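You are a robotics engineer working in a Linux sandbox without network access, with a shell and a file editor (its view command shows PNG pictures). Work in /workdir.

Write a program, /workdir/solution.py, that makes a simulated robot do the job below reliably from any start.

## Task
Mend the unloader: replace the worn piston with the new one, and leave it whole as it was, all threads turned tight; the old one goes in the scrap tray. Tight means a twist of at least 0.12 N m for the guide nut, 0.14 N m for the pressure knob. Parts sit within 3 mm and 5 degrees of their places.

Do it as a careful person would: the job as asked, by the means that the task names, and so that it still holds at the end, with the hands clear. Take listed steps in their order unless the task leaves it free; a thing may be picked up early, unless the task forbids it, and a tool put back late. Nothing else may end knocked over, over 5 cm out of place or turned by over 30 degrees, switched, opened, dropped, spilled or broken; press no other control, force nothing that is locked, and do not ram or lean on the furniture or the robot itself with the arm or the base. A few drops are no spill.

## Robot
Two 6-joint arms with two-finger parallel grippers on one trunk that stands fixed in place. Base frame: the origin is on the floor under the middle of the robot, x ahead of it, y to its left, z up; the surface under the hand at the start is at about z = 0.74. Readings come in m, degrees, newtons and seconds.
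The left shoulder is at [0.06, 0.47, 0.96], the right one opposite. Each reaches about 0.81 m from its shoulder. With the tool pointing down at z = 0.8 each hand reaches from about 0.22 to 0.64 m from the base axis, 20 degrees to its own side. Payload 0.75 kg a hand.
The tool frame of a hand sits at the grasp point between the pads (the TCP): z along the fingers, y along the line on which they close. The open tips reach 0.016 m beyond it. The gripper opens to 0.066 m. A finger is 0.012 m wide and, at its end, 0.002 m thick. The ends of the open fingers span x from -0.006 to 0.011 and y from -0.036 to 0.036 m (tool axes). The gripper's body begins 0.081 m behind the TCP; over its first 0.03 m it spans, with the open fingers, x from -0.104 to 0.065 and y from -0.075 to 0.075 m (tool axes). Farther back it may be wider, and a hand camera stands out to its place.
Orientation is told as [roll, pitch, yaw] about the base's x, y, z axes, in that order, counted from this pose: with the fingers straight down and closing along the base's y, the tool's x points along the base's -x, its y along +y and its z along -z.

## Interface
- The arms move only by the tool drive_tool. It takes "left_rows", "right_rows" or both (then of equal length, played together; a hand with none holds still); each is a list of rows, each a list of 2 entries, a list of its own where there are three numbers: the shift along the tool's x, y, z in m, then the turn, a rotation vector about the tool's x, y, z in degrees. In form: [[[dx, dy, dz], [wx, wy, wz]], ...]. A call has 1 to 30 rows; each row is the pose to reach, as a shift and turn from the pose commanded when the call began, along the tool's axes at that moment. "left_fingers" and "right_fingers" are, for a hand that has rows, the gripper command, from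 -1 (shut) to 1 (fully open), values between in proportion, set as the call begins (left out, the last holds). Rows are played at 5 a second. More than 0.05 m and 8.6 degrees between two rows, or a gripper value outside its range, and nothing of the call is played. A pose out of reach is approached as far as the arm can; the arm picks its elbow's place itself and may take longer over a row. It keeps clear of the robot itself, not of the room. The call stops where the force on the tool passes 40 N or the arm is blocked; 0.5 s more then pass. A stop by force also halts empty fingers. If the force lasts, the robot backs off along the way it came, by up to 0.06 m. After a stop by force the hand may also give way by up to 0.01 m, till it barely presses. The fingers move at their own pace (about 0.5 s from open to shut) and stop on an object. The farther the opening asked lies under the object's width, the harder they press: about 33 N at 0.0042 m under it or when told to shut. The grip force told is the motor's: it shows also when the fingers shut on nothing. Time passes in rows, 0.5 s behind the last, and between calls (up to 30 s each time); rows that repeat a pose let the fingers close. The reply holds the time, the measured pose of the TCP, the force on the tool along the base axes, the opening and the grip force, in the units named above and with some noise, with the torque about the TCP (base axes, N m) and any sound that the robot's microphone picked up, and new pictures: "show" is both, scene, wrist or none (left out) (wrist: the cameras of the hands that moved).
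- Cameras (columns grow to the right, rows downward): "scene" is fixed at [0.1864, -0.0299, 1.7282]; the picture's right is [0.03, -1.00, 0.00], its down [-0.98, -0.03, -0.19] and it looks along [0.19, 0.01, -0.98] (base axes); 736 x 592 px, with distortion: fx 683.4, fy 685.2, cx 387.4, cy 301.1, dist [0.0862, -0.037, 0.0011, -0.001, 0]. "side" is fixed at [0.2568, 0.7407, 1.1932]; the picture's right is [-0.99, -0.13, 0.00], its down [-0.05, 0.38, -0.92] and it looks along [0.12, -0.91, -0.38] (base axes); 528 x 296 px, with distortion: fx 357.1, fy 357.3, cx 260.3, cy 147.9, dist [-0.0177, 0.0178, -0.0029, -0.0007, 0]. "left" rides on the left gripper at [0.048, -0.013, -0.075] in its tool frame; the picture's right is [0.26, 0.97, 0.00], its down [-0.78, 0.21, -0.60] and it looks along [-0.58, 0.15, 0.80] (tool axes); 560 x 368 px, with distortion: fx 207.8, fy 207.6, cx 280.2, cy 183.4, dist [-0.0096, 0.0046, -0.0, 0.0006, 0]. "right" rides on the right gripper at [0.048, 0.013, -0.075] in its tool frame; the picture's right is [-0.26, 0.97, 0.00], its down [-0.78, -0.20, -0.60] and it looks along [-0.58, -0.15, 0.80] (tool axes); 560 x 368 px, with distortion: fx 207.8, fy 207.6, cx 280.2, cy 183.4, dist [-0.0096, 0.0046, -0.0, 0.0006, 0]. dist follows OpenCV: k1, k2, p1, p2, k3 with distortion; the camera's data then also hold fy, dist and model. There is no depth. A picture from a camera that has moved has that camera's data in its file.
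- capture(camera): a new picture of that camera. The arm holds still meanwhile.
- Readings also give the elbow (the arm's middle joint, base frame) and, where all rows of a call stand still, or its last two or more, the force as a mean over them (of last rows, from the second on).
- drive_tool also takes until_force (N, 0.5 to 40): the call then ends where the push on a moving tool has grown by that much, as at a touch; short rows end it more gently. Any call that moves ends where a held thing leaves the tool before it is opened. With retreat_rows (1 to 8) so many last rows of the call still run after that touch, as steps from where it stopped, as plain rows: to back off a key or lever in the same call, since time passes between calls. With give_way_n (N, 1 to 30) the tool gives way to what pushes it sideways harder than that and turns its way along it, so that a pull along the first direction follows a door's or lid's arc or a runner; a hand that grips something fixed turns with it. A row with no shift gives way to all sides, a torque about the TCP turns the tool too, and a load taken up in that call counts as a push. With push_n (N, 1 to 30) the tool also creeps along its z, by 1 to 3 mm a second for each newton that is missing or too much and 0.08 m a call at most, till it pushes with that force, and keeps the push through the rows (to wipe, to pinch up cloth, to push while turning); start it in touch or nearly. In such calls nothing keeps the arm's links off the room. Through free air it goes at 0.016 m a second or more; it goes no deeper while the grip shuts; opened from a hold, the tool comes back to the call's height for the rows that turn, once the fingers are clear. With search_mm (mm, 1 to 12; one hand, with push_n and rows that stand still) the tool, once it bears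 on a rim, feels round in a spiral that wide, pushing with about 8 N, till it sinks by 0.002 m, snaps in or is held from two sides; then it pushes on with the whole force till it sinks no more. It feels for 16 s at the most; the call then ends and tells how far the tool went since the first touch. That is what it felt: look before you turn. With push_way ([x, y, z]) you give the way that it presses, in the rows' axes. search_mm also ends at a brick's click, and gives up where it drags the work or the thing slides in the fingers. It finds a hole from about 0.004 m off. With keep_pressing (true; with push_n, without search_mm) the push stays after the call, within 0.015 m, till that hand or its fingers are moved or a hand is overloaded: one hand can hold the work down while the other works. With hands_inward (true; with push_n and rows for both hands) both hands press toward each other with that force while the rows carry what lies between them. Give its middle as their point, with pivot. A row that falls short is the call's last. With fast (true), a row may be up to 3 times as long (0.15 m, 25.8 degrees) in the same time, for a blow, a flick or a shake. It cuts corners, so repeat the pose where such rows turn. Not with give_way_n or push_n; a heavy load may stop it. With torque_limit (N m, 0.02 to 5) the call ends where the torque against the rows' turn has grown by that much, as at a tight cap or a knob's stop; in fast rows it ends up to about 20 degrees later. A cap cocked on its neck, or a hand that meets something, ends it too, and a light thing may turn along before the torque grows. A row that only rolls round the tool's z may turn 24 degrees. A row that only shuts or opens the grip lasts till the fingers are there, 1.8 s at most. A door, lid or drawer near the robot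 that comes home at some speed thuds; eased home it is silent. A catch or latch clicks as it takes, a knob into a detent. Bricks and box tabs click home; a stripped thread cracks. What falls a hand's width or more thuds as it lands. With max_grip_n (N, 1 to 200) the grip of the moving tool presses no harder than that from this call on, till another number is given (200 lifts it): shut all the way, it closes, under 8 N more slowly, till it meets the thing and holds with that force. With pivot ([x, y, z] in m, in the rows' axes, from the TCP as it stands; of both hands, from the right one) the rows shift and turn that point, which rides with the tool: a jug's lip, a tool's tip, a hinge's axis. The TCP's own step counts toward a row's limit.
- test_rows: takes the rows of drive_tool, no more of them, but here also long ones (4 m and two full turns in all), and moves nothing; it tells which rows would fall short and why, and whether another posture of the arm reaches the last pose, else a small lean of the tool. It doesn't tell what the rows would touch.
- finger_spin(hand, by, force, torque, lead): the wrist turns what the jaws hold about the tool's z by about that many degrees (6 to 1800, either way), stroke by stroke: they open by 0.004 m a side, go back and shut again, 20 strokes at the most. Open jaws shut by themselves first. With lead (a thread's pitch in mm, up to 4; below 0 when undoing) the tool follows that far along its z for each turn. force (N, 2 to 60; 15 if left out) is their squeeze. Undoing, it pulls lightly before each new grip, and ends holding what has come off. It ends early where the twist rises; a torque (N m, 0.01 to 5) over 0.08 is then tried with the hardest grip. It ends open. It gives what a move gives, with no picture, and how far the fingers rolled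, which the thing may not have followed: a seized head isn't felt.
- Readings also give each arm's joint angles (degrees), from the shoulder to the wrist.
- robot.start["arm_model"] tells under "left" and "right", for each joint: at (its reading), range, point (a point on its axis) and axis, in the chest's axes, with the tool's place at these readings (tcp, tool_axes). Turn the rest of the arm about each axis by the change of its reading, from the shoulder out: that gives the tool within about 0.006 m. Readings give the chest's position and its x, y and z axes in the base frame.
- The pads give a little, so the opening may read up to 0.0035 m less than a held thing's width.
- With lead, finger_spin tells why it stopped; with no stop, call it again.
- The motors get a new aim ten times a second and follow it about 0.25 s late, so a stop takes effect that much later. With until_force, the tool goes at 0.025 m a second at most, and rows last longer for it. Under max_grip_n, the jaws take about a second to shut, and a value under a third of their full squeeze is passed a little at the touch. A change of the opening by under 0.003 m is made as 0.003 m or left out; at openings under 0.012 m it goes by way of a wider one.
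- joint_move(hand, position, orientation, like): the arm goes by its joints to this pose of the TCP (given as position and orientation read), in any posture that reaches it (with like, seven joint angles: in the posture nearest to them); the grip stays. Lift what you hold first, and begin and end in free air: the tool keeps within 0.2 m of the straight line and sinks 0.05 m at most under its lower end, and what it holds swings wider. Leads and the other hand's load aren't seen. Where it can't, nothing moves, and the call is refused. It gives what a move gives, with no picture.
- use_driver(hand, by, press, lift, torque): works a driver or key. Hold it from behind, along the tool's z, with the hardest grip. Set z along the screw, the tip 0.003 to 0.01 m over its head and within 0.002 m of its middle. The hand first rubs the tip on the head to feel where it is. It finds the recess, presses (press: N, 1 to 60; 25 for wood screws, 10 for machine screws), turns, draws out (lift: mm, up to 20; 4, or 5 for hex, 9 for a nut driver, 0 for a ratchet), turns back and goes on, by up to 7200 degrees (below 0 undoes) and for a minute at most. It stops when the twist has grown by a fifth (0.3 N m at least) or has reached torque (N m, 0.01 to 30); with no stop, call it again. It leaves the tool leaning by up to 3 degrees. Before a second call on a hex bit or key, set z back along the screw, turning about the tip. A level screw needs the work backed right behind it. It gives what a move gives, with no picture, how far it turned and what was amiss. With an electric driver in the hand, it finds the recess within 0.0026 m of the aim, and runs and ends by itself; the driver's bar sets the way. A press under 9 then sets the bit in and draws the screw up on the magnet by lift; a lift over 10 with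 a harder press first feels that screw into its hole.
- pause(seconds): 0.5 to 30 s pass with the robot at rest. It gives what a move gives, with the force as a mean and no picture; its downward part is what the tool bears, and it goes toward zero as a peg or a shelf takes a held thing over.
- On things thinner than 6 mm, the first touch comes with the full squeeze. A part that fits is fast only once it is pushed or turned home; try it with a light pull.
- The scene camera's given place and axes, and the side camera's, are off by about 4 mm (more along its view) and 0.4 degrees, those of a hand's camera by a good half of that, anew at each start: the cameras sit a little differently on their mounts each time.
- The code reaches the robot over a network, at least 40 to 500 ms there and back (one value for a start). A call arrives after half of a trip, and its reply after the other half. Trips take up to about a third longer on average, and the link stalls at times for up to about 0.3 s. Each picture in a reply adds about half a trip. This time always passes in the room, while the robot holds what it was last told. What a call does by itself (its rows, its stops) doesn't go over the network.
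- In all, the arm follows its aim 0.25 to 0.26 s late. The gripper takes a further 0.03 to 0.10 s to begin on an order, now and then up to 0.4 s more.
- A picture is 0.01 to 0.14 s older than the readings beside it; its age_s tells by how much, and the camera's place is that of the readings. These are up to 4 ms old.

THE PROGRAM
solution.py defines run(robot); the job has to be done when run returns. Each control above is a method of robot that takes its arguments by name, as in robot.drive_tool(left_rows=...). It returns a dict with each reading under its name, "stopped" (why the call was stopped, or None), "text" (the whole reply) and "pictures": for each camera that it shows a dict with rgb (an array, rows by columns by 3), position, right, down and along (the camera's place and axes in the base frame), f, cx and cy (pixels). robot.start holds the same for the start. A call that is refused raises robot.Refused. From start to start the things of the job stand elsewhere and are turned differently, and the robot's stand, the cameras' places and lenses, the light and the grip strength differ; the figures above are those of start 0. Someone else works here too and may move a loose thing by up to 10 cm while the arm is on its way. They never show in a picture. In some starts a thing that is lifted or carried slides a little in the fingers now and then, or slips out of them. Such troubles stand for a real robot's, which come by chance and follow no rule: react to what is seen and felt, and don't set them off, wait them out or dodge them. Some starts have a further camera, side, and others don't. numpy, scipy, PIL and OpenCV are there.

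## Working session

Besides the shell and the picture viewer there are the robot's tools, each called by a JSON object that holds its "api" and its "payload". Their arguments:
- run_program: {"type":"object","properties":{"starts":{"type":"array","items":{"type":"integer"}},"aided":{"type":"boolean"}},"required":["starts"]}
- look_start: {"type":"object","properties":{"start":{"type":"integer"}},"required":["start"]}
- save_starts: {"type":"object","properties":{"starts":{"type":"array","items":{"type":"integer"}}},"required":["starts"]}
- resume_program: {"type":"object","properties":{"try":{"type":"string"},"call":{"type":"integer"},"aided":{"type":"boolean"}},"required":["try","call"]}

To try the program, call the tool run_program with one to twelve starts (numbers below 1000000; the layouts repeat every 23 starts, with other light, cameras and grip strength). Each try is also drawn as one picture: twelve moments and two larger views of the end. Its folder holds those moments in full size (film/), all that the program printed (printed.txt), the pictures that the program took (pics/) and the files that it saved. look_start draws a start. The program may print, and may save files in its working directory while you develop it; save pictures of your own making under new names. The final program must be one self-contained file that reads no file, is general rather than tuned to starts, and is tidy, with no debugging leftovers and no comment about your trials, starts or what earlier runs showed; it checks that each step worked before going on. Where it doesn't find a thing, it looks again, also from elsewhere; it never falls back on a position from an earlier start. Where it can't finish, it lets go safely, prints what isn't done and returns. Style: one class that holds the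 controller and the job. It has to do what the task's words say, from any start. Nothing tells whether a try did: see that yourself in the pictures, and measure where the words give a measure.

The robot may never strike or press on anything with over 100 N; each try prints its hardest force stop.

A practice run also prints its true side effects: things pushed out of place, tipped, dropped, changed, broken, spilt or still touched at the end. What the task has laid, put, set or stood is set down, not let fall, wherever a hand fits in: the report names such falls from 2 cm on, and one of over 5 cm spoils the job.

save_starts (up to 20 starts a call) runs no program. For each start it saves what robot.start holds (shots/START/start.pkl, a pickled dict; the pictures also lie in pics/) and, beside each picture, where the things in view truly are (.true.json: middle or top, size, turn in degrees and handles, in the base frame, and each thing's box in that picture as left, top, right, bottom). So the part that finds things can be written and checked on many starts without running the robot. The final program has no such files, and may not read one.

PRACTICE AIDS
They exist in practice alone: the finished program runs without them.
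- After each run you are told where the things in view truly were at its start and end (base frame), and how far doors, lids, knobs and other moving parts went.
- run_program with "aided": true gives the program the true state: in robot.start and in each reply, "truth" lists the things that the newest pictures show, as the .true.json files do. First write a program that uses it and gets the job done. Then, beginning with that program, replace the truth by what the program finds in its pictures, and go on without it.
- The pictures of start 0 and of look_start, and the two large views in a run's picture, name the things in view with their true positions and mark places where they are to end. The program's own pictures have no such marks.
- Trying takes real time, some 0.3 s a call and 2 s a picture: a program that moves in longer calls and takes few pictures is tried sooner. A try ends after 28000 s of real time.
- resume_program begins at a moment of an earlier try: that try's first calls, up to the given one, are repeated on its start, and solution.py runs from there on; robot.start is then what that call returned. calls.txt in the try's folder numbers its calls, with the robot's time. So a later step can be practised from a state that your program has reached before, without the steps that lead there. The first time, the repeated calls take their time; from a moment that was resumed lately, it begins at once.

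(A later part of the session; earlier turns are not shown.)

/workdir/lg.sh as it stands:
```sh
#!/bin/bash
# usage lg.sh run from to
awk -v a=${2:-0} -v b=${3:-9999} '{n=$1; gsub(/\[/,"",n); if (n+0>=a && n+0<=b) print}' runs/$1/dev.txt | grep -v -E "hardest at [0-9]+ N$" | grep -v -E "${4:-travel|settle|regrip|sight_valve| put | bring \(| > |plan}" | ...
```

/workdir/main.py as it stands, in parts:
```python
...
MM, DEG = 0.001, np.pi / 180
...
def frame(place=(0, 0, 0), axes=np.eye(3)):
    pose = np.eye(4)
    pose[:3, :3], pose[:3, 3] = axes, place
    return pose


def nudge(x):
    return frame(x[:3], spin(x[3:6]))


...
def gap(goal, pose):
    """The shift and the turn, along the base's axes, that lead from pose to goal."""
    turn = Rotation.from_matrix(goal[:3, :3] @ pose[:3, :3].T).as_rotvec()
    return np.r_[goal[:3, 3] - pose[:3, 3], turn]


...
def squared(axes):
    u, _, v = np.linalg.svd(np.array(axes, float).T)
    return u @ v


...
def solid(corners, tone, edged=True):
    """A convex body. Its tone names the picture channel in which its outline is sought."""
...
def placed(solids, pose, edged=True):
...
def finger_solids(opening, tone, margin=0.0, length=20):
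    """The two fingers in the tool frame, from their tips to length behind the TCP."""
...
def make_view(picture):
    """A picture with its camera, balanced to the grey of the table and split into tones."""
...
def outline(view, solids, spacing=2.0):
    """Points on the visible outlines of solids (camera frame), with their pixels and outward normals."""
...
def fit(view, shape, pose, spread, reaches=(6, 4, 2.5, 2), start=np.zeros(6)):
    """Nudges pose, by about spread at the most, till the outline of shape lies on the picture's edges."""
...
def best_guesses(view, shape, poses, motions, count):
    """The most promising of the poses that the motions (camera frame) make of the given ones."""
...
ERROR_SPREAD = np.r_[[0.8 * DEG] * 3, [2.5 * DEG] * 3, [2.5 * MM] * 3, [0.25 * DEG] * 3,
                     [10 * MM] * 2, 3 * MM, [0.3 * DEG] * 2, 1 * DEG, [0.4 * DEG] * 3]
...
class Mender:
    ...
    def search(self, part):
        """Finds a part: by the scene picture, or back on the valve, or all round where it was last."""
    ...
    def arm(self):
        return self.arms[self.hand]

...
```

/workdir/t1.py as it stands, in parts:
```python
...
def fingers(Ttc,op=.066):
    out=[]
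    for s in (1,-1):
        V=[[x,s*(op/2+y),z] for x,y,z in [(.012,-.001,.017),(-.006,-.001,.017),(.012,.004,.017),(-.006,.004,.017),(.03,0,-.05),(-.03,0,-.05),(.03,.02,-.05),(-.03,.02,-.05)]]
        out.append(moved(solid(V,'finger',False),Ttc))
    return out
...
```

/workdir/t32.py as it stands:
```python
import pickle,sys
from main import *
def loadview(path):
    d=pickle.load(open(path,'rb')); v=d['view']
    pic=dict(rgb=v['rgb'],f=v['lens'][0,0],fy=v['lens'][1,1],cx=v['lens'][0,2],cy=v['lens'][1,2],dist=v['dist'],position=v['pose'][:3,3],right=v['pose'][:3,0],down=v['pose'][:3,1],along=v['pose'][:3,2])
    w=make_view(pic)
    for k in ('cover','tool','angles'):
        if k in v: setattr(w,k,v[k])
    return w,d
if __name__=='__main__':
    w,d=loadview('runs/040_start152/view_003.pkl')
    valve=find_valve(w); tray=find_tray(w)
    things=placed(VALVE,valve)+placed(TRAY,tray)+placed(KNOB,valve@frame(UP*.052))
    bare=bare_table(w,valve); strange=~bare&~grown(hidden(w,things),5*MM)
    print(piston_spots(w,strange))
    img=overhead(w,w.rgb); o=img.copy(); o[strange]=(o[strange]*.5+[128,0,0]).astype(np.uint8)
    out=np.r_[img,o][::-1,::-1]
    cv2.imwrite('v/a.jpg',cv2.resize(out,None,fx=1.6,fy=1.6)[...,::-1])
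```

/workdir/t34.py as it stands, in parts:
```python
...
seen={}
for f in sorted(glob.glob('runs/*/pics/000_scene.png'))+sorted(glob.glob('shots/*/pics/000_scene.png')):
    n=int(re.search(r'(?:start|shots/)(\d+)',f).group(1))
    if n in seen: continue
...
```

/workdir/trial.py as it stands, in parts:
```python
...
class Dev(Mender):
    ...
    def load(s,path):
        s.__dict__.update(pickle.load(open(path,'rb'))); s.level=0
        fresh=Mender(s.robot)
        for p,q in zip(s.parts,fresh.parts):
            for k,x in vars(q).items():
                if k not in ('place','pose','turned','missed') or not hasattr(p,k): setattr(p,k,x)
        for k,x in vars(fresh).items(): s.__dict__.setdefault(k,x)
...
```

```bash
cd /workdir && grep -n -B8 -A1 "did not shut" runs/040_start147/dev.txt | cut -c1-200 | head -14; ./lg.sh 040_start147 255 999 "xxx" 200 | tail -62
```

```text
47-[66 138s]  bring (15)  tcp [  25.1 -131.    24.6] tilt [8.  4.4] yaw 34 j6 -2 el 92 open 54.8/0N Fz 3 Mz 0.04
48-[66 138s] take_off (47)  tcp [  25.1 -131.    24.6] tilt [8.  4.4] yaw 34 j6 -2 el 92 open 54.8/0N Fz 3 Mz 0.04
49-[66 138s] > take_off spring real 173
50-[66 138s]  > bring spring table real 173
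51-[66 138s]   plan (0) = right lean 0>0 yaw 47 table [318. -88. 740.] tcp [  25.1 -131.    24.6] tilt [8.  4.4] yaw 34 j6 -2 el 92 open 54.8/0N Fz 3 Mz 0.04
52-[68 143s]    travel (2)  tcp [ -0.6   1.  138.1] tilt [ 0.1 -0.5] yaw 48 j6 -3 el 52 open 35.7/0N Fz -1 Mz 0.01
53-[69 145s]    travel (1)  tcp [  3.3  -1.2 101.3] tilt [0.3 0.1] yaw 47 j6 -4 el 55 open 35.7/0N Fz 2 Mz 0.01
54-[72 149s]    settle (3)  tcp [-0.1 -0.1 99.3] tilt [ 0. -0.] yaw 47 j6 -3 el 56 open 35.7/0N Fz 0 Mz 0.00
55:[74 152s]   !! pick LookupError('the fingers did not shut on the spring') tcp [-1.5  1.3 99.2] tilt [ 0. -0.] yaw 48 j6 -3 el 56 open 35.1/0N Fz 0 Mz 0.01
56:[74 152s]  !! bring LookupError('the fingers did not shut on the spring') tcp [-1.5  1.3 99.2] tilt [ 0. -0.] yaw 48 j6 -3 el 56 open 35.1/0N Fz 0 Mz 0.01
57:[74 152s] !! take_off LookupError('the fingers did not shut on the spring') tcp [-1.5  1.3 99.2] tilt [ 0. -0.] yaw 48 j6 -3 el 56 open 35.1/0N Fz 0 Mz 0.01
58-[76 159s] travel (2)  tcp [-153.9 -355.9  307.4] tilt [0.2 0.8] yaw -0 j6 7 el 116 open 35.1/0N Fz -2 Mz -0.02
[256 441s] settle (0) tcp [ 0.2 0.4 88.4] yaw 147 open 40.3/0N Fz -1
[257 443s] regrip (8) tcp [ 1.3 -0.9 88.5] yaw 147 open 23.7/18N Fz 0
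[263 455s] settle (3) tcp [-0.6 -0.7 87.2] yaw 179 open 40.3/0N Fz -1
[266 459s] settle (1) tcp [ 0.3 -0.3 91.7] yaw 179 open 40.1/0N Fz 1
[267 460s] regrip (9) tcp [-0.2 0.6 92. ] yaw 179 open 23.3/18N Fz -0
[271 471s] settle (1) tcp [ 0.5 0.5 87.8] yaw 179 open 40.3/0N Fz -0
[274 474s] settle (0) tcp [ 0.5 0.5 88. ] yaw 159 open 40.7/0N Fz 1
[279 480s] settle (2) tcp [ 0.3 -0.1 87.3] yaw 139 open 39.9/0N Fz 1
[282 482s] settle (0) tcp [ 0.4 0.3 87.5] yaw 119 open 39.9/0N Fz 0
[287 489s] settle (3) tcp [-0.6 0.3 89.4] yaw 119 open 40.5/0N Fz -1
[288 491s] regrip (20) tcp [-1.3 -0.5 89.3] yaw 119 open 23.3/18N Fz 2
[292 500s] settle (1) tcp [ 0.8 0.4 86.4] yaw 179 open 40.3/0N Fz 1
[300 511s] settle (6) tcp [-0.8 -0.4 88.6] yaw 178 open 40.7/0N Fz -1
[301 512s] regrip (12) tcp [-0.9 0.8 88.6] yaw 178 open 23.3/19N Fz 0
[302 512s] >> drive_tool stopped in row 13 (right hand): the torque grew by the amount asked; the commanded pose is now the measured one
[309 528s] settle (5) tcp [ 0.3 0.6 86. ] yaw 9 open 40.3/0N Fz 1
[312 531s] settle (1) tcp [-0.4 0.1 87.1] yaw 9 open 40.5/0N Fz -2
[318 538s] settle (3) tcp [ 0.3 -0.5 88.2] yaw 28 open 40.1/0N Fz 1
[321 541s] settle (0) tcp [-0.2 0.2 87.2] yaw 48 open 40.5/0N Fz -1
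[325 546s] settle (2) tcp [ 0.2 -0.1 91.4] yaw 49 open 39.9/0N Fz -1
[328 549s] !! regrip RuntimeError('the fingers get no proper grip on the guide nut') tcp [-0.4 1.1 91.6] yaw 29 open 40.1/0N Fz 1
[328 549s] !! tighten RuntimeError('the fingers get no proper grip on the guide nut') tcp [-0.4 1.1 91.6] yaw 29 open 40.1/0N Fz 1
[328 549s] !! screw_on RuntimeError('the fingers get no proper grip on the guide nut') tcp [-0.4 1.1 91.6] yaw 29 open 40.1/0N Fz 1
[328 549s] !! fit_part RuntimeError('the fingers get no proper grip on the guide nut') tcp [-0.4 1.1 91.6] yaw 29 open 40.1/0N Fz 1
[330 555s] travel (1) tcp [-153.6 -356.8 309.5] yaw 0 open 65.9/0N Fz -3
[330 555s] end real 591
```

```bash
cd /workdir && cat > solution.py <<'E'
def run(robot):
    h='left'
    def p(t,r): print(t,r['time'],r[h+'_opening'],r[h+'_grip_force'],r[h+'_position'],[l for l in r['text'].split('\n') if not l.startswith(('left','right','time','chest','taken'))])
    p('start',robot.start)
    Z=[[[0,0,0],[0,0,0]]]
    p('hold',robot.drive_tool(left_rows=Z))
    p('hold',robot.drive_tool(left_rows=Z,show='wrist'))
    for i in range(3):
        p('open',robot.drive_tool(left_rows=Z,left_fingers=0.035/0.033-1,max_grip_n=200))
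        p('shut',robot.drive_tool(left_rows=Z,left_fingers=-1,max_grip_n=15))
        p('hold',robot.drive_tool(left_rows=Z))
E
```

```text
(no output)
```

{"api": "resume_program", "payload": {"try": "040_start159", "call": 79, "aided": true}}

```text
start 159: the program ran to its end; ended at 181 s after 11 calls; force stops 0; side effects: ul guide is still touched; picture: runs/041_start159/film.png
truly, at the start (base frame, m): new piston middle [0.357, 0.105, 0.772], turned -93.0 degrees; pressure knob middle [0.49, 0.08, 0.825], turned -90.0 degrees; scrap tray top [0.437, 0.274, 0.744], turned -91.0 degrees; scrap tray middle [0.437, 0.274, 0.753], turned -91.0 degrees; piston collar middle [0.43, -0.085, 0.747], turned -90.0 degrees; brush strip middle [0.46, -0.262, 0.758], turned 0.0 degrees; brush strip middle [0.46, -0.312, 0.758], turned 0.0 degrees
truly, at the end (base frame, m): new piston middle [0.357, 0.105, 0.772], turned -93.0 degrees; valve spring middle [0.49, 0.08, 0.835], turned -90.0 degrees; guide nut middle [0.49, 0.08, 0.811], turned -90.0 degrees; pressure knob middle [0.366, 0.024, 0.773], turned 86.0 degrees; worn piston middle [0.49, 0.08, 0.812], turned -90.0 degrees; piston collar middle [0.43, -0.085, 0.747], turned -90.0 degrees; scrap tray middle [0.437, 0.274, 0.753], turned -91.0 degrees; leaflet middle [0.739, 0.039, 0.873], turned -76.0 degrees; brush strip middle [0.46, -0.412, 0.758], turned 0.0 degrees; brush strip middle [0.46, -0.262, 0.758], turned 0.0 degrees; brush strip middle [0.46, -0.362, 0.758], turned 0.0 degrees; brush strip middle [0.46, -0.312, 0.758], turned 0.0 degrees
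start 168.3 0.0255 14.6 [0.4918, 0.0818, 0.8328] []
hold 169.2 0.0255 14.4 [0.4918, 0.0818, 0.8328] []
hold 170.1 0.0255 14.4 [0.4918, 0.0819, 0.8328] []
open 171.6 0.0356 0.0 [0.492, 0.0823, 0.8328] []
shut 172.9 0.0255 14.4 [0.4917, 0.0821, 0.8327] []
hold 173.8 0.0255 15.2 [0.4917, 0.0821, 0.8327] []
open 175.3 0.0354 0.1 [0.4919, 0.0828, 0.8327] []
shut 176.7 0.0255 12.6 [0.4915, 0.0824, 0.8327] []
hold 177.6 0.0255 12.5 [0.4915, 0.0824, 0.8327] []
open 179.1 0.0354 0.0 [0.4918, 0.0829, 0.8328] []
shut 180.5 0.0253 14.4 [0.4914, 0.0824, 0.8328] []
hold 181.4 0.0253 14.5 [0.4914, 0.0824, 0.8328] []
```

```bash
cd /workdir && cat > t35.py <<'E'
import sys,glob,pickle,json
from t32 import *
np.set_printoptions(precision=1,suppress=True,linewidth=200)
for run in sys.argv[1:]:
    st=pickle.load(open(sorted(glob.glob(f'runs/{run}/state_*'))[-1],'rb'))
    hand=st['worker']; arm=st['arms'][hand]
    print(run,hand,'first',-arm.fingers[0]*[1e3,1e3,1e3,57.3,57.3,57.3],'used',-arm.error[6:12]*[1e3,1e3,1e3,57.3,57.3,57.3], 'basez %.1f'%(arm.error[14]*1e3))
    for f in sorted(glob.glob(f'runs/{run}/view_*'))[:9]:
        w,d=loadview(f)
        if not hasattr(w,'tool') or d['hand']!=hand or d['opening']<.064: continue
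        w.pose=arm.mount; w.cover=[]
        shape, grid = finger_solids(d['opening'], "tip", 0, 14), np.arange(-8, 8.1, 0.5) * MM
        guesses = best_guesses(w, shape, [np.eye(4)], np.array([frame((a, b, 0)) for a in grid for b in grid]), 2)
        found = max((fit(w, shape, np.eye(4), ERROR_SPREAD[6:12], start=gap(guess, np.eye(4))) for guess in guesses),key=lambda f: f.count)
        print('   ',f[-7:-4],'open %.1f'%(d['opening']*1e3),found.x*[1e3,1e3,1e3,57.3,57.3,57.3],found.count,round(found.share,2))
E
python t35.py 040_start159 040_start147 040_start146 040_start154 040_start141 | head -60
```

```text
040_start159 left first [-3.8 -1.1 -1.6  0.4  0.  -0.9] used [-4.2 -0.4 -0.8  0.  -0.  -0.5] basez 8.4
    005 open 66.0 [-3.7 -1.2 -1.9  0.4  0.  -0.9] 139 0.56
    007 open 66.0 [-3.7 -1.2 -1.8  0.4  0.  -0.9] 142 0.57
    009 open 66.0 [-3.7 -1.2 -1.9  0.3  0.  -0.9] 133 0.53
    011 open 66.0 [-3.7 -1.2 -1.8  0.4  0.  -0.9] 139 0.56
    013 open 66.0 [-3.7 -1.2 -1.7  0.3  0.  -0.9] 142 0.57
    015 open 66.0 [-3.7 -1.2 -1.8  0.4  0.  -0.9] 141 0.56
    017 open 66.0 [-3.7 -1.2 -1.8  0.4  0.  -0.9] 142 0.57
    019 open 66.0 [-3.7 -1.2 -1.9  0.4  0.  -0.9] 138 0.55
040_start147 right first [-2.   0.3 -2.9 -0.2  0.   0.7] used [-2.4 -0.8 -2.3  0.3  0.   0.4] basez 7.0
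    005 open 65.9 [-2.   0.3 -2.6 -0.3  0.1  0.8] 141 0.56
    007 open 65.9 [-4.2 -2.6  4.3 -0.   0.  -0.1] 145 0.64
    009 open 65.9 [-2.   0.3 -2.7 -0.3  0.1  0.8] 148 0.59
    011 open 65.9 [-2.   0.3 -2.6 -0.3  0.   0.8] 143 0.57
    013 open 65.9 [-2.   0.3 -2.7 -0.3  0.1  0.8] 143 0.57
    015 open 65.9 [-2.   0.3 -2.6 -0.3  0.1  0.8] 145 0.58
    017 open 65.9 [-2.   0.3 -2.6 -0.3  0.1  0.8] 146 0.58
    019 open 65.9 [-2.1  0.3 -2.6 -0.3  0.1  0.8] 133 0.53
040_start146 right first [ 0.6  1.9  1.   0.1  0.1 -0.2] used [ 0.5  1.7  1.1  0.3  0.2 -0.1] basez 1.4
    005 open 66.1 [ 0.6  1.9  0.9  0.1  0.  -0.3] 152 0.62
    007 open 66.1 [ 0.5  1.9  1.   0.1  0.  -0.3] 152 0.62
    009 open 66.1 [ 0.5  1.9  1.   0.1 -0.  -0.3] 151 0.62
    011 open 66.1 [ 0.5  1.9  0.9  0.1  0.  -0.3] 153 0.63
    013 open 66.1 [ 0.5  1.9  1.   0.1  0.1 -0.3] 146 0.6
    015 open 66.1 [ 0.6  2.   0.9  0.1  0.  -0.3] 155 0.63
    018 open 66.1 [ 0.6  1.9  0.9  0.1  0.  -0.3] 152 0.62
040_start154 left first [-0.4  0.6  1.1 -0.   0.   0.1] used [-0.2  0.6  1.  -0.1  0.3  0.1] basez 0.1
    005 open 66.0 [-0.4  0.6  1.1 -0.1  0.   0.1] 150 0.61
    007 open 66.0 [-0.4  0.6  1.1 -0.   0.1  0.1] 156 0.64
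    009 open 66.0 [-0.4  0.6  1.  -0.   0.   0.1] 144 0.59
    011 open 66.0 [-0.4  0.6  1.  -0.   0.   0.1] 153 0.62
    013 open 66.0 [-0.4  0.6  1.1 -0.1  0.1  0.1] 150 0.62
    015 open 66.0 [-0.4  0.6  1.  -0.   0.1  0.1] 140 0.57
040_start141 right first [-1.6 -0.5  0.5  0.   0.   0. ] used [-1.1 -0.5  0.4  0.2  0.3  0. ] basez 1.0
    005 open 66.0 [-1.6 -0.5  0.3  0.   0.  -0. ] 144 0.59
    007 open 66.0 [-1.6 -0.5  0.3  0.  -0.   0. ] 144 0.59
    009 open 66.0 [-1.6 -0.5  0.4  0.1 -0.   0. ] 151 0.62
    011 open 66.0 [-1.6 -0.5  0.4  0.1  0.   0. ] 152 0.62
    013 open 66.0 [-1.6 -0.5  0.3 -0.  -0.   0. ] 135 0.55
    015 open 66.0 [-1.6 -0.5  0.3  0.  -0.   0. ] 155 0.64
```

```bash
cd /workdir && cat > t36.py <<'E'
import sys,glob,pickle,json,re
from multiprocessing import Pool
from main import *
from PIL import Image
np.set_printoptions(precision=1,suppress=True,linewidth=200)
def starts():
    seen={}
    for f in sorted(glob.glob('shots/*/pics/000_scene.png'))+sorted(glob.glob('runs/*/pics/000_scene.png')):
        n=int(re.search(r'(?:start|shots/)(\d+)',f).group(1))
        seen.setdefault(n,f)
    return seen
def pic(f):
    d=json.load(open(f[:-4]+'.json')); d['rgb']=np.array(Image.open(f).convert('RGB')); return d
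MOUNT={'left':([0.048,-0.013,-0.075],),'right':([0.048,0.013,-0.075],)}
if __name__=='__main__':
    f=starts()[159].replace('scene','left'); print({k:v for k,v in pic(f).items() if k!='rgb'})
    for r in ('040_start159','040_start147','040_start146','040_start141'):
        st=pickle.load(open(sorted(glob.glob(f'runs/{r}/state_*'))[-1],'rb'))
        print(r,[(a.mount[:3]*[1,1,1,1e3]).round(3).tolist() for a in st['arms'].values()][0])
    zs=[]
    for r in sorted(glob.glob('runs/0[34]*')):
        s=sorted(glob.glob(r+'/state_*'))
        if s and 'take_off' in s[0]:
            st=pickle.load(open(s[0],'rb')); a=st['arms'][st['worker']]
            if a.sightings: zs.append((r[5:],round(a.error[14]*1e3,1),round(-a.fingers[0][5]*57.3,1)))
    print(zs)
E
python t36.py; nproc
```

```text
{'position': [0.3473, 0.3346, 1.1369], 'right': [-0.2554, 0.9668, 0.0074], 'down': [0.7841, 0.2026, 0.5866], 'along': [0.5656, 0.1556, -0.8099], 'f': 207.8, 'cx': 280.2, 'cy': 183.4, 'fy': 207.6, 'dist': [-0.0096, 0.0046, -0.0, 0.0006, 0], 'model': 'radial', 'age_s': 0.04}
040_start159 [[0.255, -0.777, -0.575, 46.317], [0.967, 0.205, 0.153, -12.339], [-0.001, -0.595, 0.803, -74.783]]
040_start147 [[0.257, -0.776, -0.576, 46.403], [0.966, 0.207, 0.152, -13.018], [0.002, -0.596, 0.803, -74.687]]
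040_start146 [[0.257, -0.775, -0.577, 48.556], [0.966, 0.207, 0.153, -11.249], [0.001, -0.597, 0.802, -74.16]]
040_start141 [[0.256, -0.776, -0.577, 46.431], [0.967, 0.205, 0.152, -12.554], [0.0, -0.596, 0.803, -74.177]]
[('034_start101', np.float64(-0.8), np.float64(-0.1)), ('035_start104', np.float64(2.3), np.float64(0.1)), ('035_start107', np.float64(1.4), np.float64(0.2)), ('035_start109', np.float64(0.5), np.float64(-0.1)), ('035_start111', np.float64(1.3), np.float64(-0.1)), ('036_start115', np.float64(0.5), np.float64(0.1)), ('036_start116', np.float64(-0.0), np.float64(-0.1)), ('036_start118', np.float64(0.1), np.float64(-0.2)), ('036_start119', np.float64(-0.6), np.float64(0.1)), ('036_start120', np.float64(0.5), np.float64(0.1)), ('036_start121', np.float64(1.3), np.float64(0.0)), ('036_start122', np.float64(-0.2), np.float64(0.0)), ('036_start125', np.float64(0.9), np.float64(0.1)), ('036_start126', np.float64(0.8), np.float64(-0.0)), ('036_start129', np.float64(-1.7), np.float64(-0.0)), ('036_start131', np.float64(0.5), np.float64(-0.0)), ('040_start138', np.float64(0.1), np.float64(-0.0)), ('040_start141', np.float64(1.0), np.float64(0.0)), ('040_start143', np.float64(1.1), np.float64(0.2)), ('040_start145', np.float64(-0.5), np.float64(0.1)), ('040_start146', np.float64(1.4), np.float64(-0.2)), ('040_start147', np.float64(7.0), np.float64(0.7)), ('040_start148', np.float64(0.4), np.float64(0.0)), ('040_start154', np.float64(0.1), np.float64(0.1)), ('040_start156', np.float64(0.9), np.float64(0.2)), ('040_start159', np.float64(8.4), np.float64(-0.9)), ('040_start160', np.float64(0.1), np.float64(-0.2))]
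2
```

```bash
cd /workdir && cat > t37.py <<'E'
from t36 import *
import time
def one(a):
    n,f,h=a
    w=make_view(pic(f.replace('scene',h)))
    m=np.eye(4); s=1 if h=='right' else -1
    w.pose=frame([.048,.013*s,-.075],squared([[-.2565*s,.9665,0],[-.776,-.206*s,-.596],[-.576,-.153*s,.803]]))
    # true given mount differs a little; only modes matter here
    shape,grid=finger_solids(.066,'tip',0,14),np.arange(-10,10.1,.5)*MM
    out=[]
    for z in (0,-3,3,-6,6,-9,9):
        base=frame(UP*z*MM)
        for g in best_guesses(w,shape,[base],np.array([frame((a,b,0)) for a in grid for b in grid]),2 if z==0 else 1):
            r=fit(w,shape,np.eye(4),ERROR_SPREAD[6:12],start=gap(g,np.eye(4)))
            out.append((r.count,round(r.share,2),r.x*[1e3,1e3,1e3,57.3,57.3,57.3]))
    return n,h,out
if __name__=='__main__':
    jobs=[(n,f,h) for n,f in starts().items() for h in HANDS]
    t=time.time()
    res=Pool(2).map(one,jobs); print(time.time()-t)
    pickle.dump(res,open('fing.pkl','wb'))
    for n,h,out in res:
        old=max(out[:2],key=lambda o:o[0]); best=max(out,key=lambda o:o[0]*o[1])
        if norm(old[2][:3]-best[2][:3])>1 or abs(best[2][5])>.45: print(n,h,'old',*old,'best',*best)
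    X=np.array([max(o,key=lambda o:o[0]*o[1])[2] for _,_,o in res]); print(X.mean(0),X.std(0))
E
python t37.py | head -50
```

```text
61.648799419403076
0 left old 120 0.46 [ 3.1 -0.7 -1.5  0.2 -0.1 -0.3] best 167 0.62 [ 4.1 -0.1 -4.7  0.1 -0.  -0. ]
10 left old 148 0.57 [ 0.2  0.2 -3.8  0.4  0.  -0.9] best 144 0.62 [-2.   3.   3.1  0.1 -0.  -0.1]
13 left old 116 0.47 [ 3.1  1.3  2.8 -0.3 -0.1  0.7] best 165 0.6 [ 5.2 -1.5 -4.1 -0.1  0.1  0.1]
19 left old 112 0.44 [ 4.  -1.6 -0.5  0.1 -0.  -0.3] best 170 0.62 [ 5.5 -0.7 -5.2 -0.   0.   0. ]
26 right old 102 0.43 [ 0.9  1.1  3.5 -0.1  0.1  0.2] best 121 0.47 [ 2.8  0.1 -2.3  0.1  0.2 -0.2]
33 left old 142 0.56 [-0.2 -0.5 -2.5  0.2 -0.  -0.6] best 142 0.56 [-0.2 -0.5 -2.5  0.2 -0.  -0.6]
38 right old 137 0.56 [ 0.7 -0.5  0.7  0.   0.  -0. ] best 145 0.53 [ 2.9  2.6 -6.7 -0.3  0.1  0.8]
39 left old 145 0.57 [-0.4 -2.7 -1.7  0.4  0.  -0.9] best 143 0.63 [-2.8  0.3  5.8  0.  -0.  -0.1]
48 left old 147 0.57 [-1.1 -2.4 -4.   0.3  0.  -0.8] best 147 0.57 [-1.1 -2.4 -4.   0.3  0.  -0.8]
49 left old 153 0.62 [-0.6 -0.7 -0.2  0.1  0.   0. ] best 164 0.59 [ 1.8 -3.8 -7.9  0.3  0.  -1. ]
117 right old 103 0.41 [ 1.6  4.1  0.5 -0.1  0.   0.1] best 132 0.49 [ 3.1  3.1 -3.9  0.1  0.1 -0.2]
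118 left old 152 0.6 [ 1.3 -1.6 -0.6  0.   0.   0.1] best 165 0.58 [ 3.7 -4.7 -8.4  0.3  0.  -0.8]
119 left old 147 0.57 [ 0.5 -1.2 -3.7  0.2  0.1 -0.6] best 143 0.61 [-1.7  1.7  3.3 -0.1  0.   0.2]
138 left old 117 0.45 [ 2.   0.8 -4.4 -0.1 -0.   0.3] best 168 0.62 [ 2.6  0.  -6.3  0.   0.   0.1]
143 left old 144 0.55 [-1.1  1.3 -5.4  0.3  0.1 -0.7] best 142 0.6 [-3.1  4.1  0.9 -0.1  0.   0.1]
[ 0.4  0.  -0.2  0.   0.  -0. ] [1.9 1.7 2.7 0.1 0.1 0.2]
```

```bash
cd /workdir && cat > t38.py <<'E'
from t36 import *
res={(n,h):o for n,h,o in pickle.load(open('fing.pkl','rb'))}
def nominal(h):
    s=1 if h=='right' else -1
    return frame([.048,.013*s,-.075],squared([[-.2565*s,.9665,0],[-.776,-.206*s,-.596],[-.576,-.153*s,.803]]))
U=np.array([1e3,1e3,1e3,57.3,57.3,57.3])
if __name__=='__main__':
  ims=[]
  for n,h in ((118,'left'),(39,'left')):
    w=make_view(pic(starts()[n].replace('scene',h))); w.pose=nominal(h)
    out=res[n,h]; old=max(out[:2],key=lambda o:o[0]); best=max(out,key=lambda o:o[0]*o[1])
    im=cv2.resize((255*(w.rgb/255)**.6).astype(np.uint8),None,fx=3,fy=3,interpolation=cv2.INTER_CUBIC)
    for o,c in ((old,(255,0,0)),(best,(0,255,0))):
        rim=outline(w,placed(finger_solids(.066,'tip',0,14),inv(w.pose)@nudge(o[2]/U)))
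        for p in rim.pixels: cv2.circle(im,tuple((p*3+1).round().astype(int)),1,c,-1)
    ims.append(im[360:900,300:1500])
  cv2.imwrite('v/a.jpg',np.vstack(ims)[...,::-1])
E
python t38.py
```

```text
(no output)
```

View /workdir/v/a.jpg

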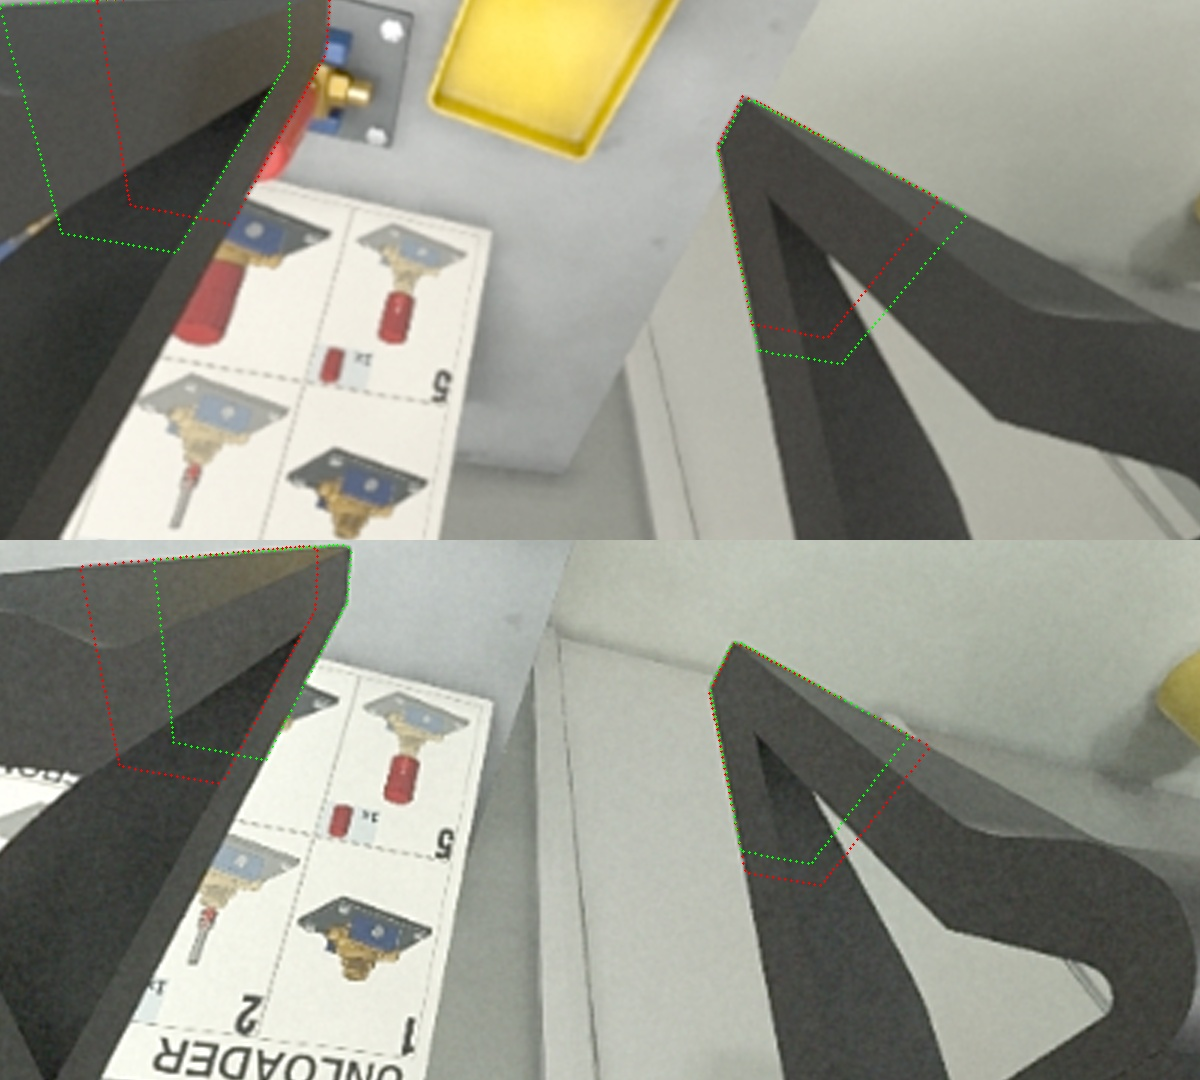

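```bash
cd /workdir && cat > t39.py <<'E'
from t38 import *
import time
def fingers(view,opening):
    shape = finger_solids(opening, "tip", 0, 14) + finger_solids(opening, "finger", 0.5, 30, -13)
    grid = np.arange(-9, 9.1, 0.75) * MM
    slides = np.array([frame((a, b, 0)) for a in grid for b in grid])
    fits = [fit(view, shape, np.eye(4), [2.5 * MM] * 3 + [1e-5] * 3, start=gap(guess, np.eye(4)))
            for depth in range(-8, 9, 4) for guess in best_guesses(view, shape, [frame(UP * depth * MM)], slides, 1)]
    best=max(fits, key=lambda found: found.share)
    return fit(view, shape, np.eye(4), ERROR_SPREAD[6:12], (2.5,2), start=best.x),fits
def finger_solids(opening, tone, margin=0.0, length=20, tip=16.3):
    out = []
    for side in (1, -1):
        rings = []
        for z in (tip + margin, -length):
            t = (16.3 - z) / 36.3
            xs = (8.7 + 7.3 * t + margin, -1.1 - 12.7 * t - margin)
            ys = (3.4 * t - margin, 1.8 + 15.7 * t + margin)
            rings += [[x * MM, side * (opening / 2 + y * MM) - 0.5 * MM, z * MM] for x in xs for y in ys]
        out.append(solid(rings, tone, margin == 0))
    return out
def one(a):
    n,f,h=a
    w=make_view(pic(f.replace('scene',h))); w.pose=nominal(h)
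    r,fits=fingers(w,.066)
    other=[q.share for q in fits if norm(q.x[:3]-r.x[:3])>2.5*MM]
    return n,h,r.count,r.share,r.x*U,max(other,default=0)
if __name__=='__main__':
    jobs=[(n,f,h) for n,f in starts().items() for h in HANDS]
    t=time.time(); out=Pool(2).map(one,jobs); print(time.time()-t)
    for n,h,c,s,x,o in out:
        best=max(res[n,h],key=lambda o:o[1]-.1*abs(o[2][5]))
        if s<.9 or o>s-.15 or norm(best[2][:3]-x[:3])>.8: print(n,h,c,round(s,2),x,'runner-up',round(o,2),'before',*best)
    X=np.array([o[4] for o in out]); print(X.mean(0),X.std(0).round(2).tolist(),np.percentile([o[3] for o in out],[0,5,50]).round(2).tolist())
E
python t39.py | head -50
```

```text
16.455225229263306
0 right 122 0.84 [ 3.9  2.5 -2.2 -0.   0.   0. ] runner-up 0 before 134 0.51 [ 3.9  2.5 -2.2 -0.   0.  -0. ]
1 right 121 0.89 [ 1.7 -0.9  1.2 -0.   0.1  0. ] runner-up 0.61 before 140 0.57 [ 1.7 -0.9  1.2 -0.   0.1  0. ]
10 right 109 0.82 [-2.1 -0.5  1.1  0.   0.  -0. ] runner-up 0.63 before 127 0.53 [-2.1 -0.5  1.1  0.   0.1 -0. ]
11 right 122 0.88 [ 2.1  2.  -0.2  0.1  0.1 -0.2] runner-up 0.65 before 139 0.55 [ 2.   2.  -0.2  0.1  0.1 -0.2]
12 right 116 0.87 [-0.9 -0.2  1.9  0.   0.1 -0.1] runner-up 0.6 before 131 0.55 [-0.9 -0.2  2.   0.   0.1 -0. ]
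13 right 128 0.88 [ 2.1 -0.4 -2.1  0.1  0.  -0.1] runner-up 0.51 before 141 0.55 [ 2.2 -0.4 -2.1  0.   0.  -0. ]
14 right 118 0.87 [ 1.9  2.1  1.7  0.   0.  -0.1] runner-up 0.55 before 129 0.52 [ 1.9  2.1  1.8 -0.   0.  -0.1]
16 right 114 0.79 [ 1.3  0.7 -2.7  0.1  0.  -0.1] runner-up 0 before 129 0.5 [ 1.3  0.7 -2.6  0.1  0.  -0.1]
17 right 118 0.89 [ 0.2 -2.4  1.8  0.   0.1 -0.1] runner-up 0.58 before 133 0.56 [ 0.2 -2.3  1.8  0.   0.1 -0.1]
18 right 108 0.83 [ 0.  -1.7  3.5  0.  -0.  -0.1] runner-up 0.57 before 124 0.53 [ 0.  -1.7  3.5  0.  -0.  -0.1]
19 right 122 0.86 [ 4.7  2.5 -1.2  0.1  0.1 -0.2] runner-up 0.59 before 140 0.53 [ 4.7  2.5 -1.2  0.1  0.1 -0.2]
2 right 120 0.85 [ 0.3  1.4 -1.4  0.  -0.   0. ] runner-up 0.45 before 137 0.54 [ 0.3  1.4 -1.4  0.   0.   0.1]
20 right 107 0.78 [ 1.   1.9  1.2 -0.   0.   0.1] runner-up 0.6 before 124 0.5 [ 1.   1.9  1.3 -0.  -0.   0.1]
21 right 106 0.72 [ 3.3  0.4 -4.1  0.   0.1 -0.1] runner-up 0.5 before 121 0.45 [ 3.3  0.4 -4.1 -0.   0.1 -0.1]
24 right 124 0.89 [ 3.2 -1.8 -2.1  0.1  0.1 -0.2] runner-up 0 before 139 0.54 [ 3.2 -1.8 -2.1  0.1  0.1 -0.2]
25 right 116 0.84 [ 1.6 -0.1  0.3 -0.   0.1  0. ] runner-up 0.58 before 131 0.53 [ 1.6 -0.1  0.3 -0.   0.1  0. ]
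26 right 104 0.73 [ 2.8  0.1 -2.2  0.1  0.1 -0.2] runner-up 0.66 before 121 0.47 [ 2.8  0.1 -2.3  0.1  0.2 -0.2]
27 right 119 0.89 [-1.1  1.8  1.8  0.1  0.1 -0.2] runner-up 0.63 before 136 0.57 [-1.1  1.8  1.8  0.1  0.1 -0.2]
28 right 120 0.88 [ 0.1  1.6  0.7  0.   0.  -0.1] runner-up 0.6 before 133 0.54 [ 0.1  1.6  0.7  0.   0.  -0.1]
29 right 110 0.81 [ 3.1 -0.9  0.4  0.2 -0.  -0.3] runner-up 0.54 before 127 0.51 [ 3.1 -0.9  0.4  0.2 -0.  -0.3]
3 right 114 0.84 [ 2.5  1.5  1.9 -0.1  0.1  0.1] runner-up 0.62 before 133 0.54 [ 2.4  1.5  1.9 -0.1  0.1  0.1]
30 right 114 0.82 [-1.2  1.5 -1.7  0.1  0.  -0.2] runner-up 0.58 before 129 0.52 [-1.2  1.5 -1.7  0.1  0.1 -0.2]
32 right 130 0.88 [ 2.7  2.5 -3.5  0.1  0.   0.1] runner-up 0.5 before 147 0.55 [ 2.7  2.5 -3.5  0.1  0.1  0.1]
33 left 113 0.9 [-2.4  2.3  4.5 -0.  -0.1  0.2] runner-up 0.66 before 132 0.58 [-2.4  2.3  4.5 -0.  -0.1  0.2]
33 right 112 0.85 [ 0.8 -2.5  2.1  0.1  0.  -0.1] runner-up 0.61 before 127 0.53 [ 0.8 -2.5  2.   0.1  0.1 -0.1]
35 right 125 0.88 [-0.3  1.5 -2.   0.1  0.  -0.1] runner-up 0.5 before 143 0.57 [-0.3  1.5 -2.   0.1  0.  -0.1]
36 right 110 0.83 [-2.1 -0.4  1.4  0.  -0.  -0.1] runner-up 0.55 before 124 0.52 [-2.1 -0.4  1.4  0.  -0.  -0. ]
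37 right 116 0.85 [ 1.6  1.2  0.9  0.  -0.  -0.1] runner-up 0.62 before 133 0.54 [ 1.5  1.2  0.9  0.   0.  -0.1]
38 right 118 0.87 [ 0.7 -0.5  0.6  0.   0.  -0. ] runner-up 0.62 before 137 0.56 [ 0.7 -0.5  0.7  0.   0.  -0. ]
39 right 109 0.86 [-2.6 -0.8  3.8  0.  -0.  -0.1] runner-up 0.64 before 124 0.54 [-2.6 -0.8  3.8  0.  -0.  -0.1]
4 right 116 0.84 [-0.8  0.1 -1.1  0.   0.   0. ] runner-up 0.62 before 135 0.54 [-0.8  0.1 -1.2  0.   0.   0. ]
5 right 100 0.71 [-2.8  0.7 -1.9  0.1  0.  -0.1] runner-up 0.54 before 116 0.47 [-2.8  0.7 -1.9  0.1  0.  -0.1]
6 right 111 0.82 [-1.3  1.8  0.1  0.   0.  -0. ] runner-up 0.61 before 125 0.51 [-1.3  1.8  0.1  0.   0.1 -0. ]
7 right 119 0.82 [ 2.8  0.3 -3.2  0.   0.1 -0. ] runner-up 0 before 134 0.51 [ 2.8  0.3 -3.2  0.1  0.1 -0. ]
48 right 120 0.87 [ 0.5  3.   0.5  0.1 -0.1 -0.1] runner-up 0.62 before 134 0.54 [ 0.5  3.1  0.5  0.1 -0.1 -0.1]
49 right 118 0.87 [-0.5  0.3  0.2  0.1  0.  -0. ] runner-up 0.59 before 134 0.55 [-0.6  0.3  0.2  0.1  0.  -0. ]
54 right 130 0.9 [ 1.2  3.  -3.1  0.   0.1 -0.1] runner-up 0.53 before 148 0.57 [ 1.2  3.  -3.1  0.   0.1 -0.1]
47 right 123 0.89 [ 0.3  1.3  0.3  0.   0.1 -0.1] runner-up 0.59 before 138 0.56 [ 0.3  1.3  0.3  0.   0.1 -0.1]
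100 right 109 0.85 [-1.1 -0.7  4.5 -0.   0.  -0.1] runner-up 0.56 before 125 0.54 [-1.1 -0.7  4.4 -0.   0.1 -0.1]
104 right 114 0.81 [ 1.3 -0.1 -1.5  0.   0.  -0.1] runner-up 0 before 129 0.51 [ 1.2 -0.1 -1.5  0.1  0.1 -0.1]
105 right 126 0.86 [ 2.5  2.1 -3.2  0.   0.  -0. ] runner-up 0.55 before 141 0.54 [ 2.5  2.1 -3.2  0.  -0.   0. ]
107 right 125 0.86 [ 1.4  0.1 -2.9  0.1  0.1 -0.2] runner-up 0.48 before 142 0.55 [ 1.4  0.1 -2.8  0.1  0.1 -0.2]
111 right 115 0.85 [ 0.7  1.4  1.2 -0.  -0.   0. ] runner-up 0.63 before 131 0.53 [ 0.7  1.4  1.2 -0.  -0.   0. ]
112 right 118 0.83 [ 0.5  1.  -2.   0.  -0.  -0. ] runner-up 0 before 130 0.51 [ 0.5  1.  -2.   0.   0.  -0. ]
115 right 122 0.87 [ 2.6  1.4 -1.3 -0.1  0.1  0.1] runner-up 0 before 138 0.54 [ 2.6  1.4 -1.3 -0.1  0.1  0.1]
116 right 117 0.83 [ 1.2  0.6 -0.7  0.1  0.1 -0.2] runner-up 0 before 133 0.53 [ 1.2  0.6 -0.7  0.   0.1 -0.2]
117 right 118 0.79 [ 3.1  3.1 -3.9  0.1  0.  -0.2] runner-up 0.66 before 132 0.49 [ 3.1  3.1 -3.9  0.1  0.1 -0.2]
119 right 121 0.86 [ 0.7  1.5 -1.2 -0.1  0.1  0.1] runner-up 0.53 before 143 0.57 [ 0.7  1.5 -1.2 -0.1  0.1  0.1]
120 right 116 0.81 [ 1.9 -1.  -2.2 -0.  -0.1  0.1] runner-up 0.53 before 130 0.51 [ 1.9 -1.  -2.2 -0.  -0.1  0.1]
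```

```bash
cd /workdir && sed -i 's/if s<.9 or o>s-.15 or/if s<.7 or o>s-.15 or/' t39.py && python t39.py | head -20
```

```text
16.175285577774048
26 right 104 0.73 [ 2.8  0.1 -2.2  0.1  0.1 -0.2] runner-up 0.66 before 121 0.47 [ 2.8  0.1 -2.3  0.1  0.2 -0.2]
117 right 118 0.79 [ 3.1  3.1 -3.9  0.1  0.  -0.2] runner-up 0.66 before 132 0.49 [ 3.1  3.1 -3.9  0.1  0.1 -0.2]
125 right 99 0.7 [ 1.   2.7 -0.7 -0.1 -0.1  0.2] runner-up 0 before 112 0.45 [ 0.9  2.7 -0.5 -0.1 -0.1  0.2]
[ 0.3  0.1  0.   0.   0.  -0. ] [1.89, 1.59, 2.49, 0.06, 0.05, 0.11] [0.7, 0.78, 0.93]
```

{"api": "save_starts", "payload": {"starts": [300,301,302,303,304,305,306,307,308,309,310,311,312,313,314,315,316,317,318,319]}}

```text
shots/300: start.pkl, pics/000_scene.true.json, pics/000_right.true.json, pics/000_left.true.json, pics/000_side.true.json
shots/301: start.pkl, pics/000_scene.true.json, pics/000_right.true.json, pics/000_left.true.json, pics/000_side.true.json
shots/302: start.pkl, pics/000_scene.true.json, pics/000_right.true.json, pics/000_left.true.json, pics/000_side.true.json
shots/303: start.pkl, pics/000_scene.true.json, pics/000_right.true.json, pics/000_left.true.json, pics/000_side.true.json
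shots/304: start.pkl, pics/000_scene.true.json, pics/000_right.true.json, pics/000_left.true.json, pics/000_side.true.json
shots/305: start.pkl, pics/000_scene.true.json, pics/000_right.true.json, pics/000_left.true.json, pics/000_side.true.json
shots/306: start.pkl, pics/000_scene.true.json, pics/000_right.true.json, pics/000_left.true.json, pics/000_side.true.json
shots/307: start.pkl, pics/000_scene.true.json, pics/000_right.true.json, pics/000_left.true.json, pics/000_side.true.json
shots/308: start.pkl, pics/000_scene.true.json, pics/000_right.true.json, pics/000_left.true.json, pics/000_side.true.json
shots/309: start.pkl, pics/000_scene.true.json, pics/000_right.true.json, pics/000_left.true.json, pics/000_side.true.json
shots/310: start.pkl, pics/000_scene.true.json, pics/000_right.true.json, pics/000_left.true.json, pics/000_side.true.json
shots/311: start.pkl, pics/000_scene.true.json, pics/000_right.true.json, pics/000_left.true.json, pics/000_side.true.json
shots/312: start.pkl, pics/000_scene.true.json, pics/000_right.true.json, pics/000_left.true.json, pics/000_side.true.json
shots/313: start.pkl, pics/000_scene.true.json, pics/000_right.true.json, pics/000_left.true.json, pics/000_side.true.json
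shots/314: start.pkl, pics/000_scene.true.json, pics/000_right.true.json, pics/000_left.true.json, pics/000_side.true.json
shots/315: start.pkl, pics/000_scene.true.json, pics/000_right.true.json, pics/000_left.true.json, pics/000_side.true.json
shots/316: start.pkl, pics/000_scene.true.json, pics/000_right.true.json, pics/000_left.true.json, pics/000_side.true.json
shots/317: start.pkl, pics/000_scene.true.json, pics/000_right.true.json, pics/000_left.true.json, pics/000_side.true.json
shots/318: start.pkl, pics/000_scene.true.json, pics/000_right.true.json, pics/000_left.true.json, pics/000_side.true.json
shots/319: start.pkl, pics/000_scene.true.json, pics/000_right.true.json, pics/000_left.true.json, pics/000_side.true.json
```

{"api": "save_starts", "payload": {"starts": [320,321,322,323,324,325,326,327,328,329,330,331,332,333,334,335,336,337,338,339]}}

```text
shots/320: start.pkl, pics/000_scene.true.json, pics/000_right.true.json, pics/000_left.true.json, pics/000_side.true.json
shots/321: start.pkl, pics/000_scene.true.json, pics/000_right.true.json, pics/000_left.true.json, pics/000_side.true.json
shots/322: start.pkl, pics/000_scene.true.json, pics/000_right.true.json, pics/000_left.true.json, pics/000_side.true.json
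shots/323: start.pkl, pics/000_scene.true.json, pics/000_right.true.json, pics/000_left.true.json, pics/000_side.true.json
shots/324: start.pkl, pics/000_scene.true.json, pics/000_right.true.json, pics/000_left.true.json, pics/000_side.true.json
shots/325: start.pkl, pics/000_scene.true.json, pics/000_right.true.json, pics/000_left.true.json, pics/000_side.true.json
shots/326: start.pkl, pics/000_scene.true.json, pics/000_right.true.json, pics/000_left.true.json, pics/000_side.true.json
shots/327: start.pkl, pics/000_scene.true.json, pics/000_right.true.json, pics/000_left.true.json, pics/000_side.true.json
shots/328: start.pkl, pics/000_scene.true.json, pics/000_right.true.json, pics/000_left.true.json, pics/000_side.true.json
shots/329: start.pkl, pics/000_scene.true.json, pics/000_right.true.json, pics/000_left.true.json, pics/000_side.true.json
shots/330: start.pkl, pics/000_scene.true.json, pics/000_right.true.json, pics/000_left.true.json, pics/000_side.true.json
shots/331: start.pkl, pics/000_scene.true.json, pics/000_right.true.json, pics/000_left.true.json, pics/000_side.true.json
shots/332: start.pkl, pics/000_scene.true.json, pics/000_right.true.json, pics/000_left.true.json, pics/000_side.true.json
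shots/333: start.pkl, pics/000_scene.true.json, pics/000_right.true.json, pics/000_left.true.json, pics/000_side.true.json
shots/334: start.pkl, pics/000_scene.true.json, pics/000_right.true.json, pics/000_left.true.json, pics/000_side.true.json
shots/335: start.pkl, pics/000_scene.true.json, pics/000_right.true.json, pics/000_left.true.json, pics/000_side.true.json
shots/336: start.pkl, pics/000_scene.true.json, pics/000_right.true.json, pics/000_left.true.json, pics/000_side.true.json
shots/337: start.pkl, pics/000_scene.true.json, pics/000_right.true.json, pics/000_left.true.json, pics/000_side.true.json
shots/338: start.pkl, pics/000_scene.true.json, pics/000_right.true.json, pics/000_left.true.json, pics/000_side.true.json
shots/339: start.pkl, pics/000_scene.true.json, pics/000_right.true.json, pics/000_left.true.json, pics/000_side.true.json
```

{"api": "save_starts", "payload": {"starts": [340,341,342,343,344,345,346,347,348,349,350,351,352,353,354,355,356,357,358,359]}}

```text
shots/340: start.pkl, pics/000_scene.true.json, pics/000_right.true.json, pics/000_left.true.json, pics/000_side.true.json
shots/341: start.pkl, pics/000_scene.true.json, pics/000_right.true.json, pics/000_left.true.json, pics/000_side.true.json
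shots/342: start.pkl, pics/000_scene.true.json, pics/000_right.true.json, pics/000_left.true.json, pics/000_side.true.json
shots/343: start.pkl, pics/000_scene.true.json, pics/000_right.true.json, pics/000_left.true.json, pics/000_side.true.json
shots/344: start.pkl, pics/000_scene.true.json, pics/000_right.true.json, pics/000_left.true.json, pics/000_side.true.json
shots/345: start.pkl, pics/000_scene.true.json, pics/000_right.true.json, pics/000_left.true.json, pics/000_side.true.json
shots/346: start.pkl, pics/000_scene.true.json, pics/000_right.true.json, pics/000_left.true.json, pics/000_side.true.json
shots/347: start.pkl, pics/000_scene.true.json, pics/000_right.true.json, pics/000_left.true.json, pics/000_side.true.json
shots/348: start.pkl, pics/000_scene.true.json, pics/000_right.true.json, pics/000_left.true.json, pics/000_side.true.json
shots/349: start.pkl, pics/000_scene.true.json, pics/000_right.true.json, pics/000_left.true.json, pics/000_side.true.json
shots/350: start.pkl, pics/000_scene.true.json, pics/000_right.true.json, pics/000_left.true.json, pics/000_side.true.json
shots/351: start.pkl, pics/000_scene.true.json, pics/000_right.true.json, pics/000_left.true.json, pics/000_side.true.json
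shots/352: start.pkl, pics/000_scene.true.json, pics/000_right.true.json, pics/000_left.true.json, pics/000_side.true.json
shots/353: start.pkl, pics/000_scene.true.json, pics/000_right.true.json, pics/000_left.true.json, pics/000_side.true.json
shots/354: start.pkl, pics/000_scene.true.json, pics/000_right.true.json, pics/000_left.true.json, pics/000_side.true.json
shots/355: start.pkl, pics/000_scene.true.json, pics/000_right.true.json, pics/000_left.true.json, pics/000_side.true.json
shots/356: start.pkl, pics/000_scene.true.json, pics/000_right.true.json, pics/000_left.true.json, pics/000_side.true.json
shots/357: start.pkl, pics/000_scene.true.json, pics/000_right.true.json, pics/000_left.true.json, pics/000_side.true.json
shots/358: start.pkl, pics/000_scene.true.json, pics/000_right.true.json, pics/000_left.true.json, pics/000_side.true.json
shots/359: start.pkl, pics/000_scene.true.json, pics/000_right.true.json, pics/000_left.true.json, pics/000_side.true.json
```

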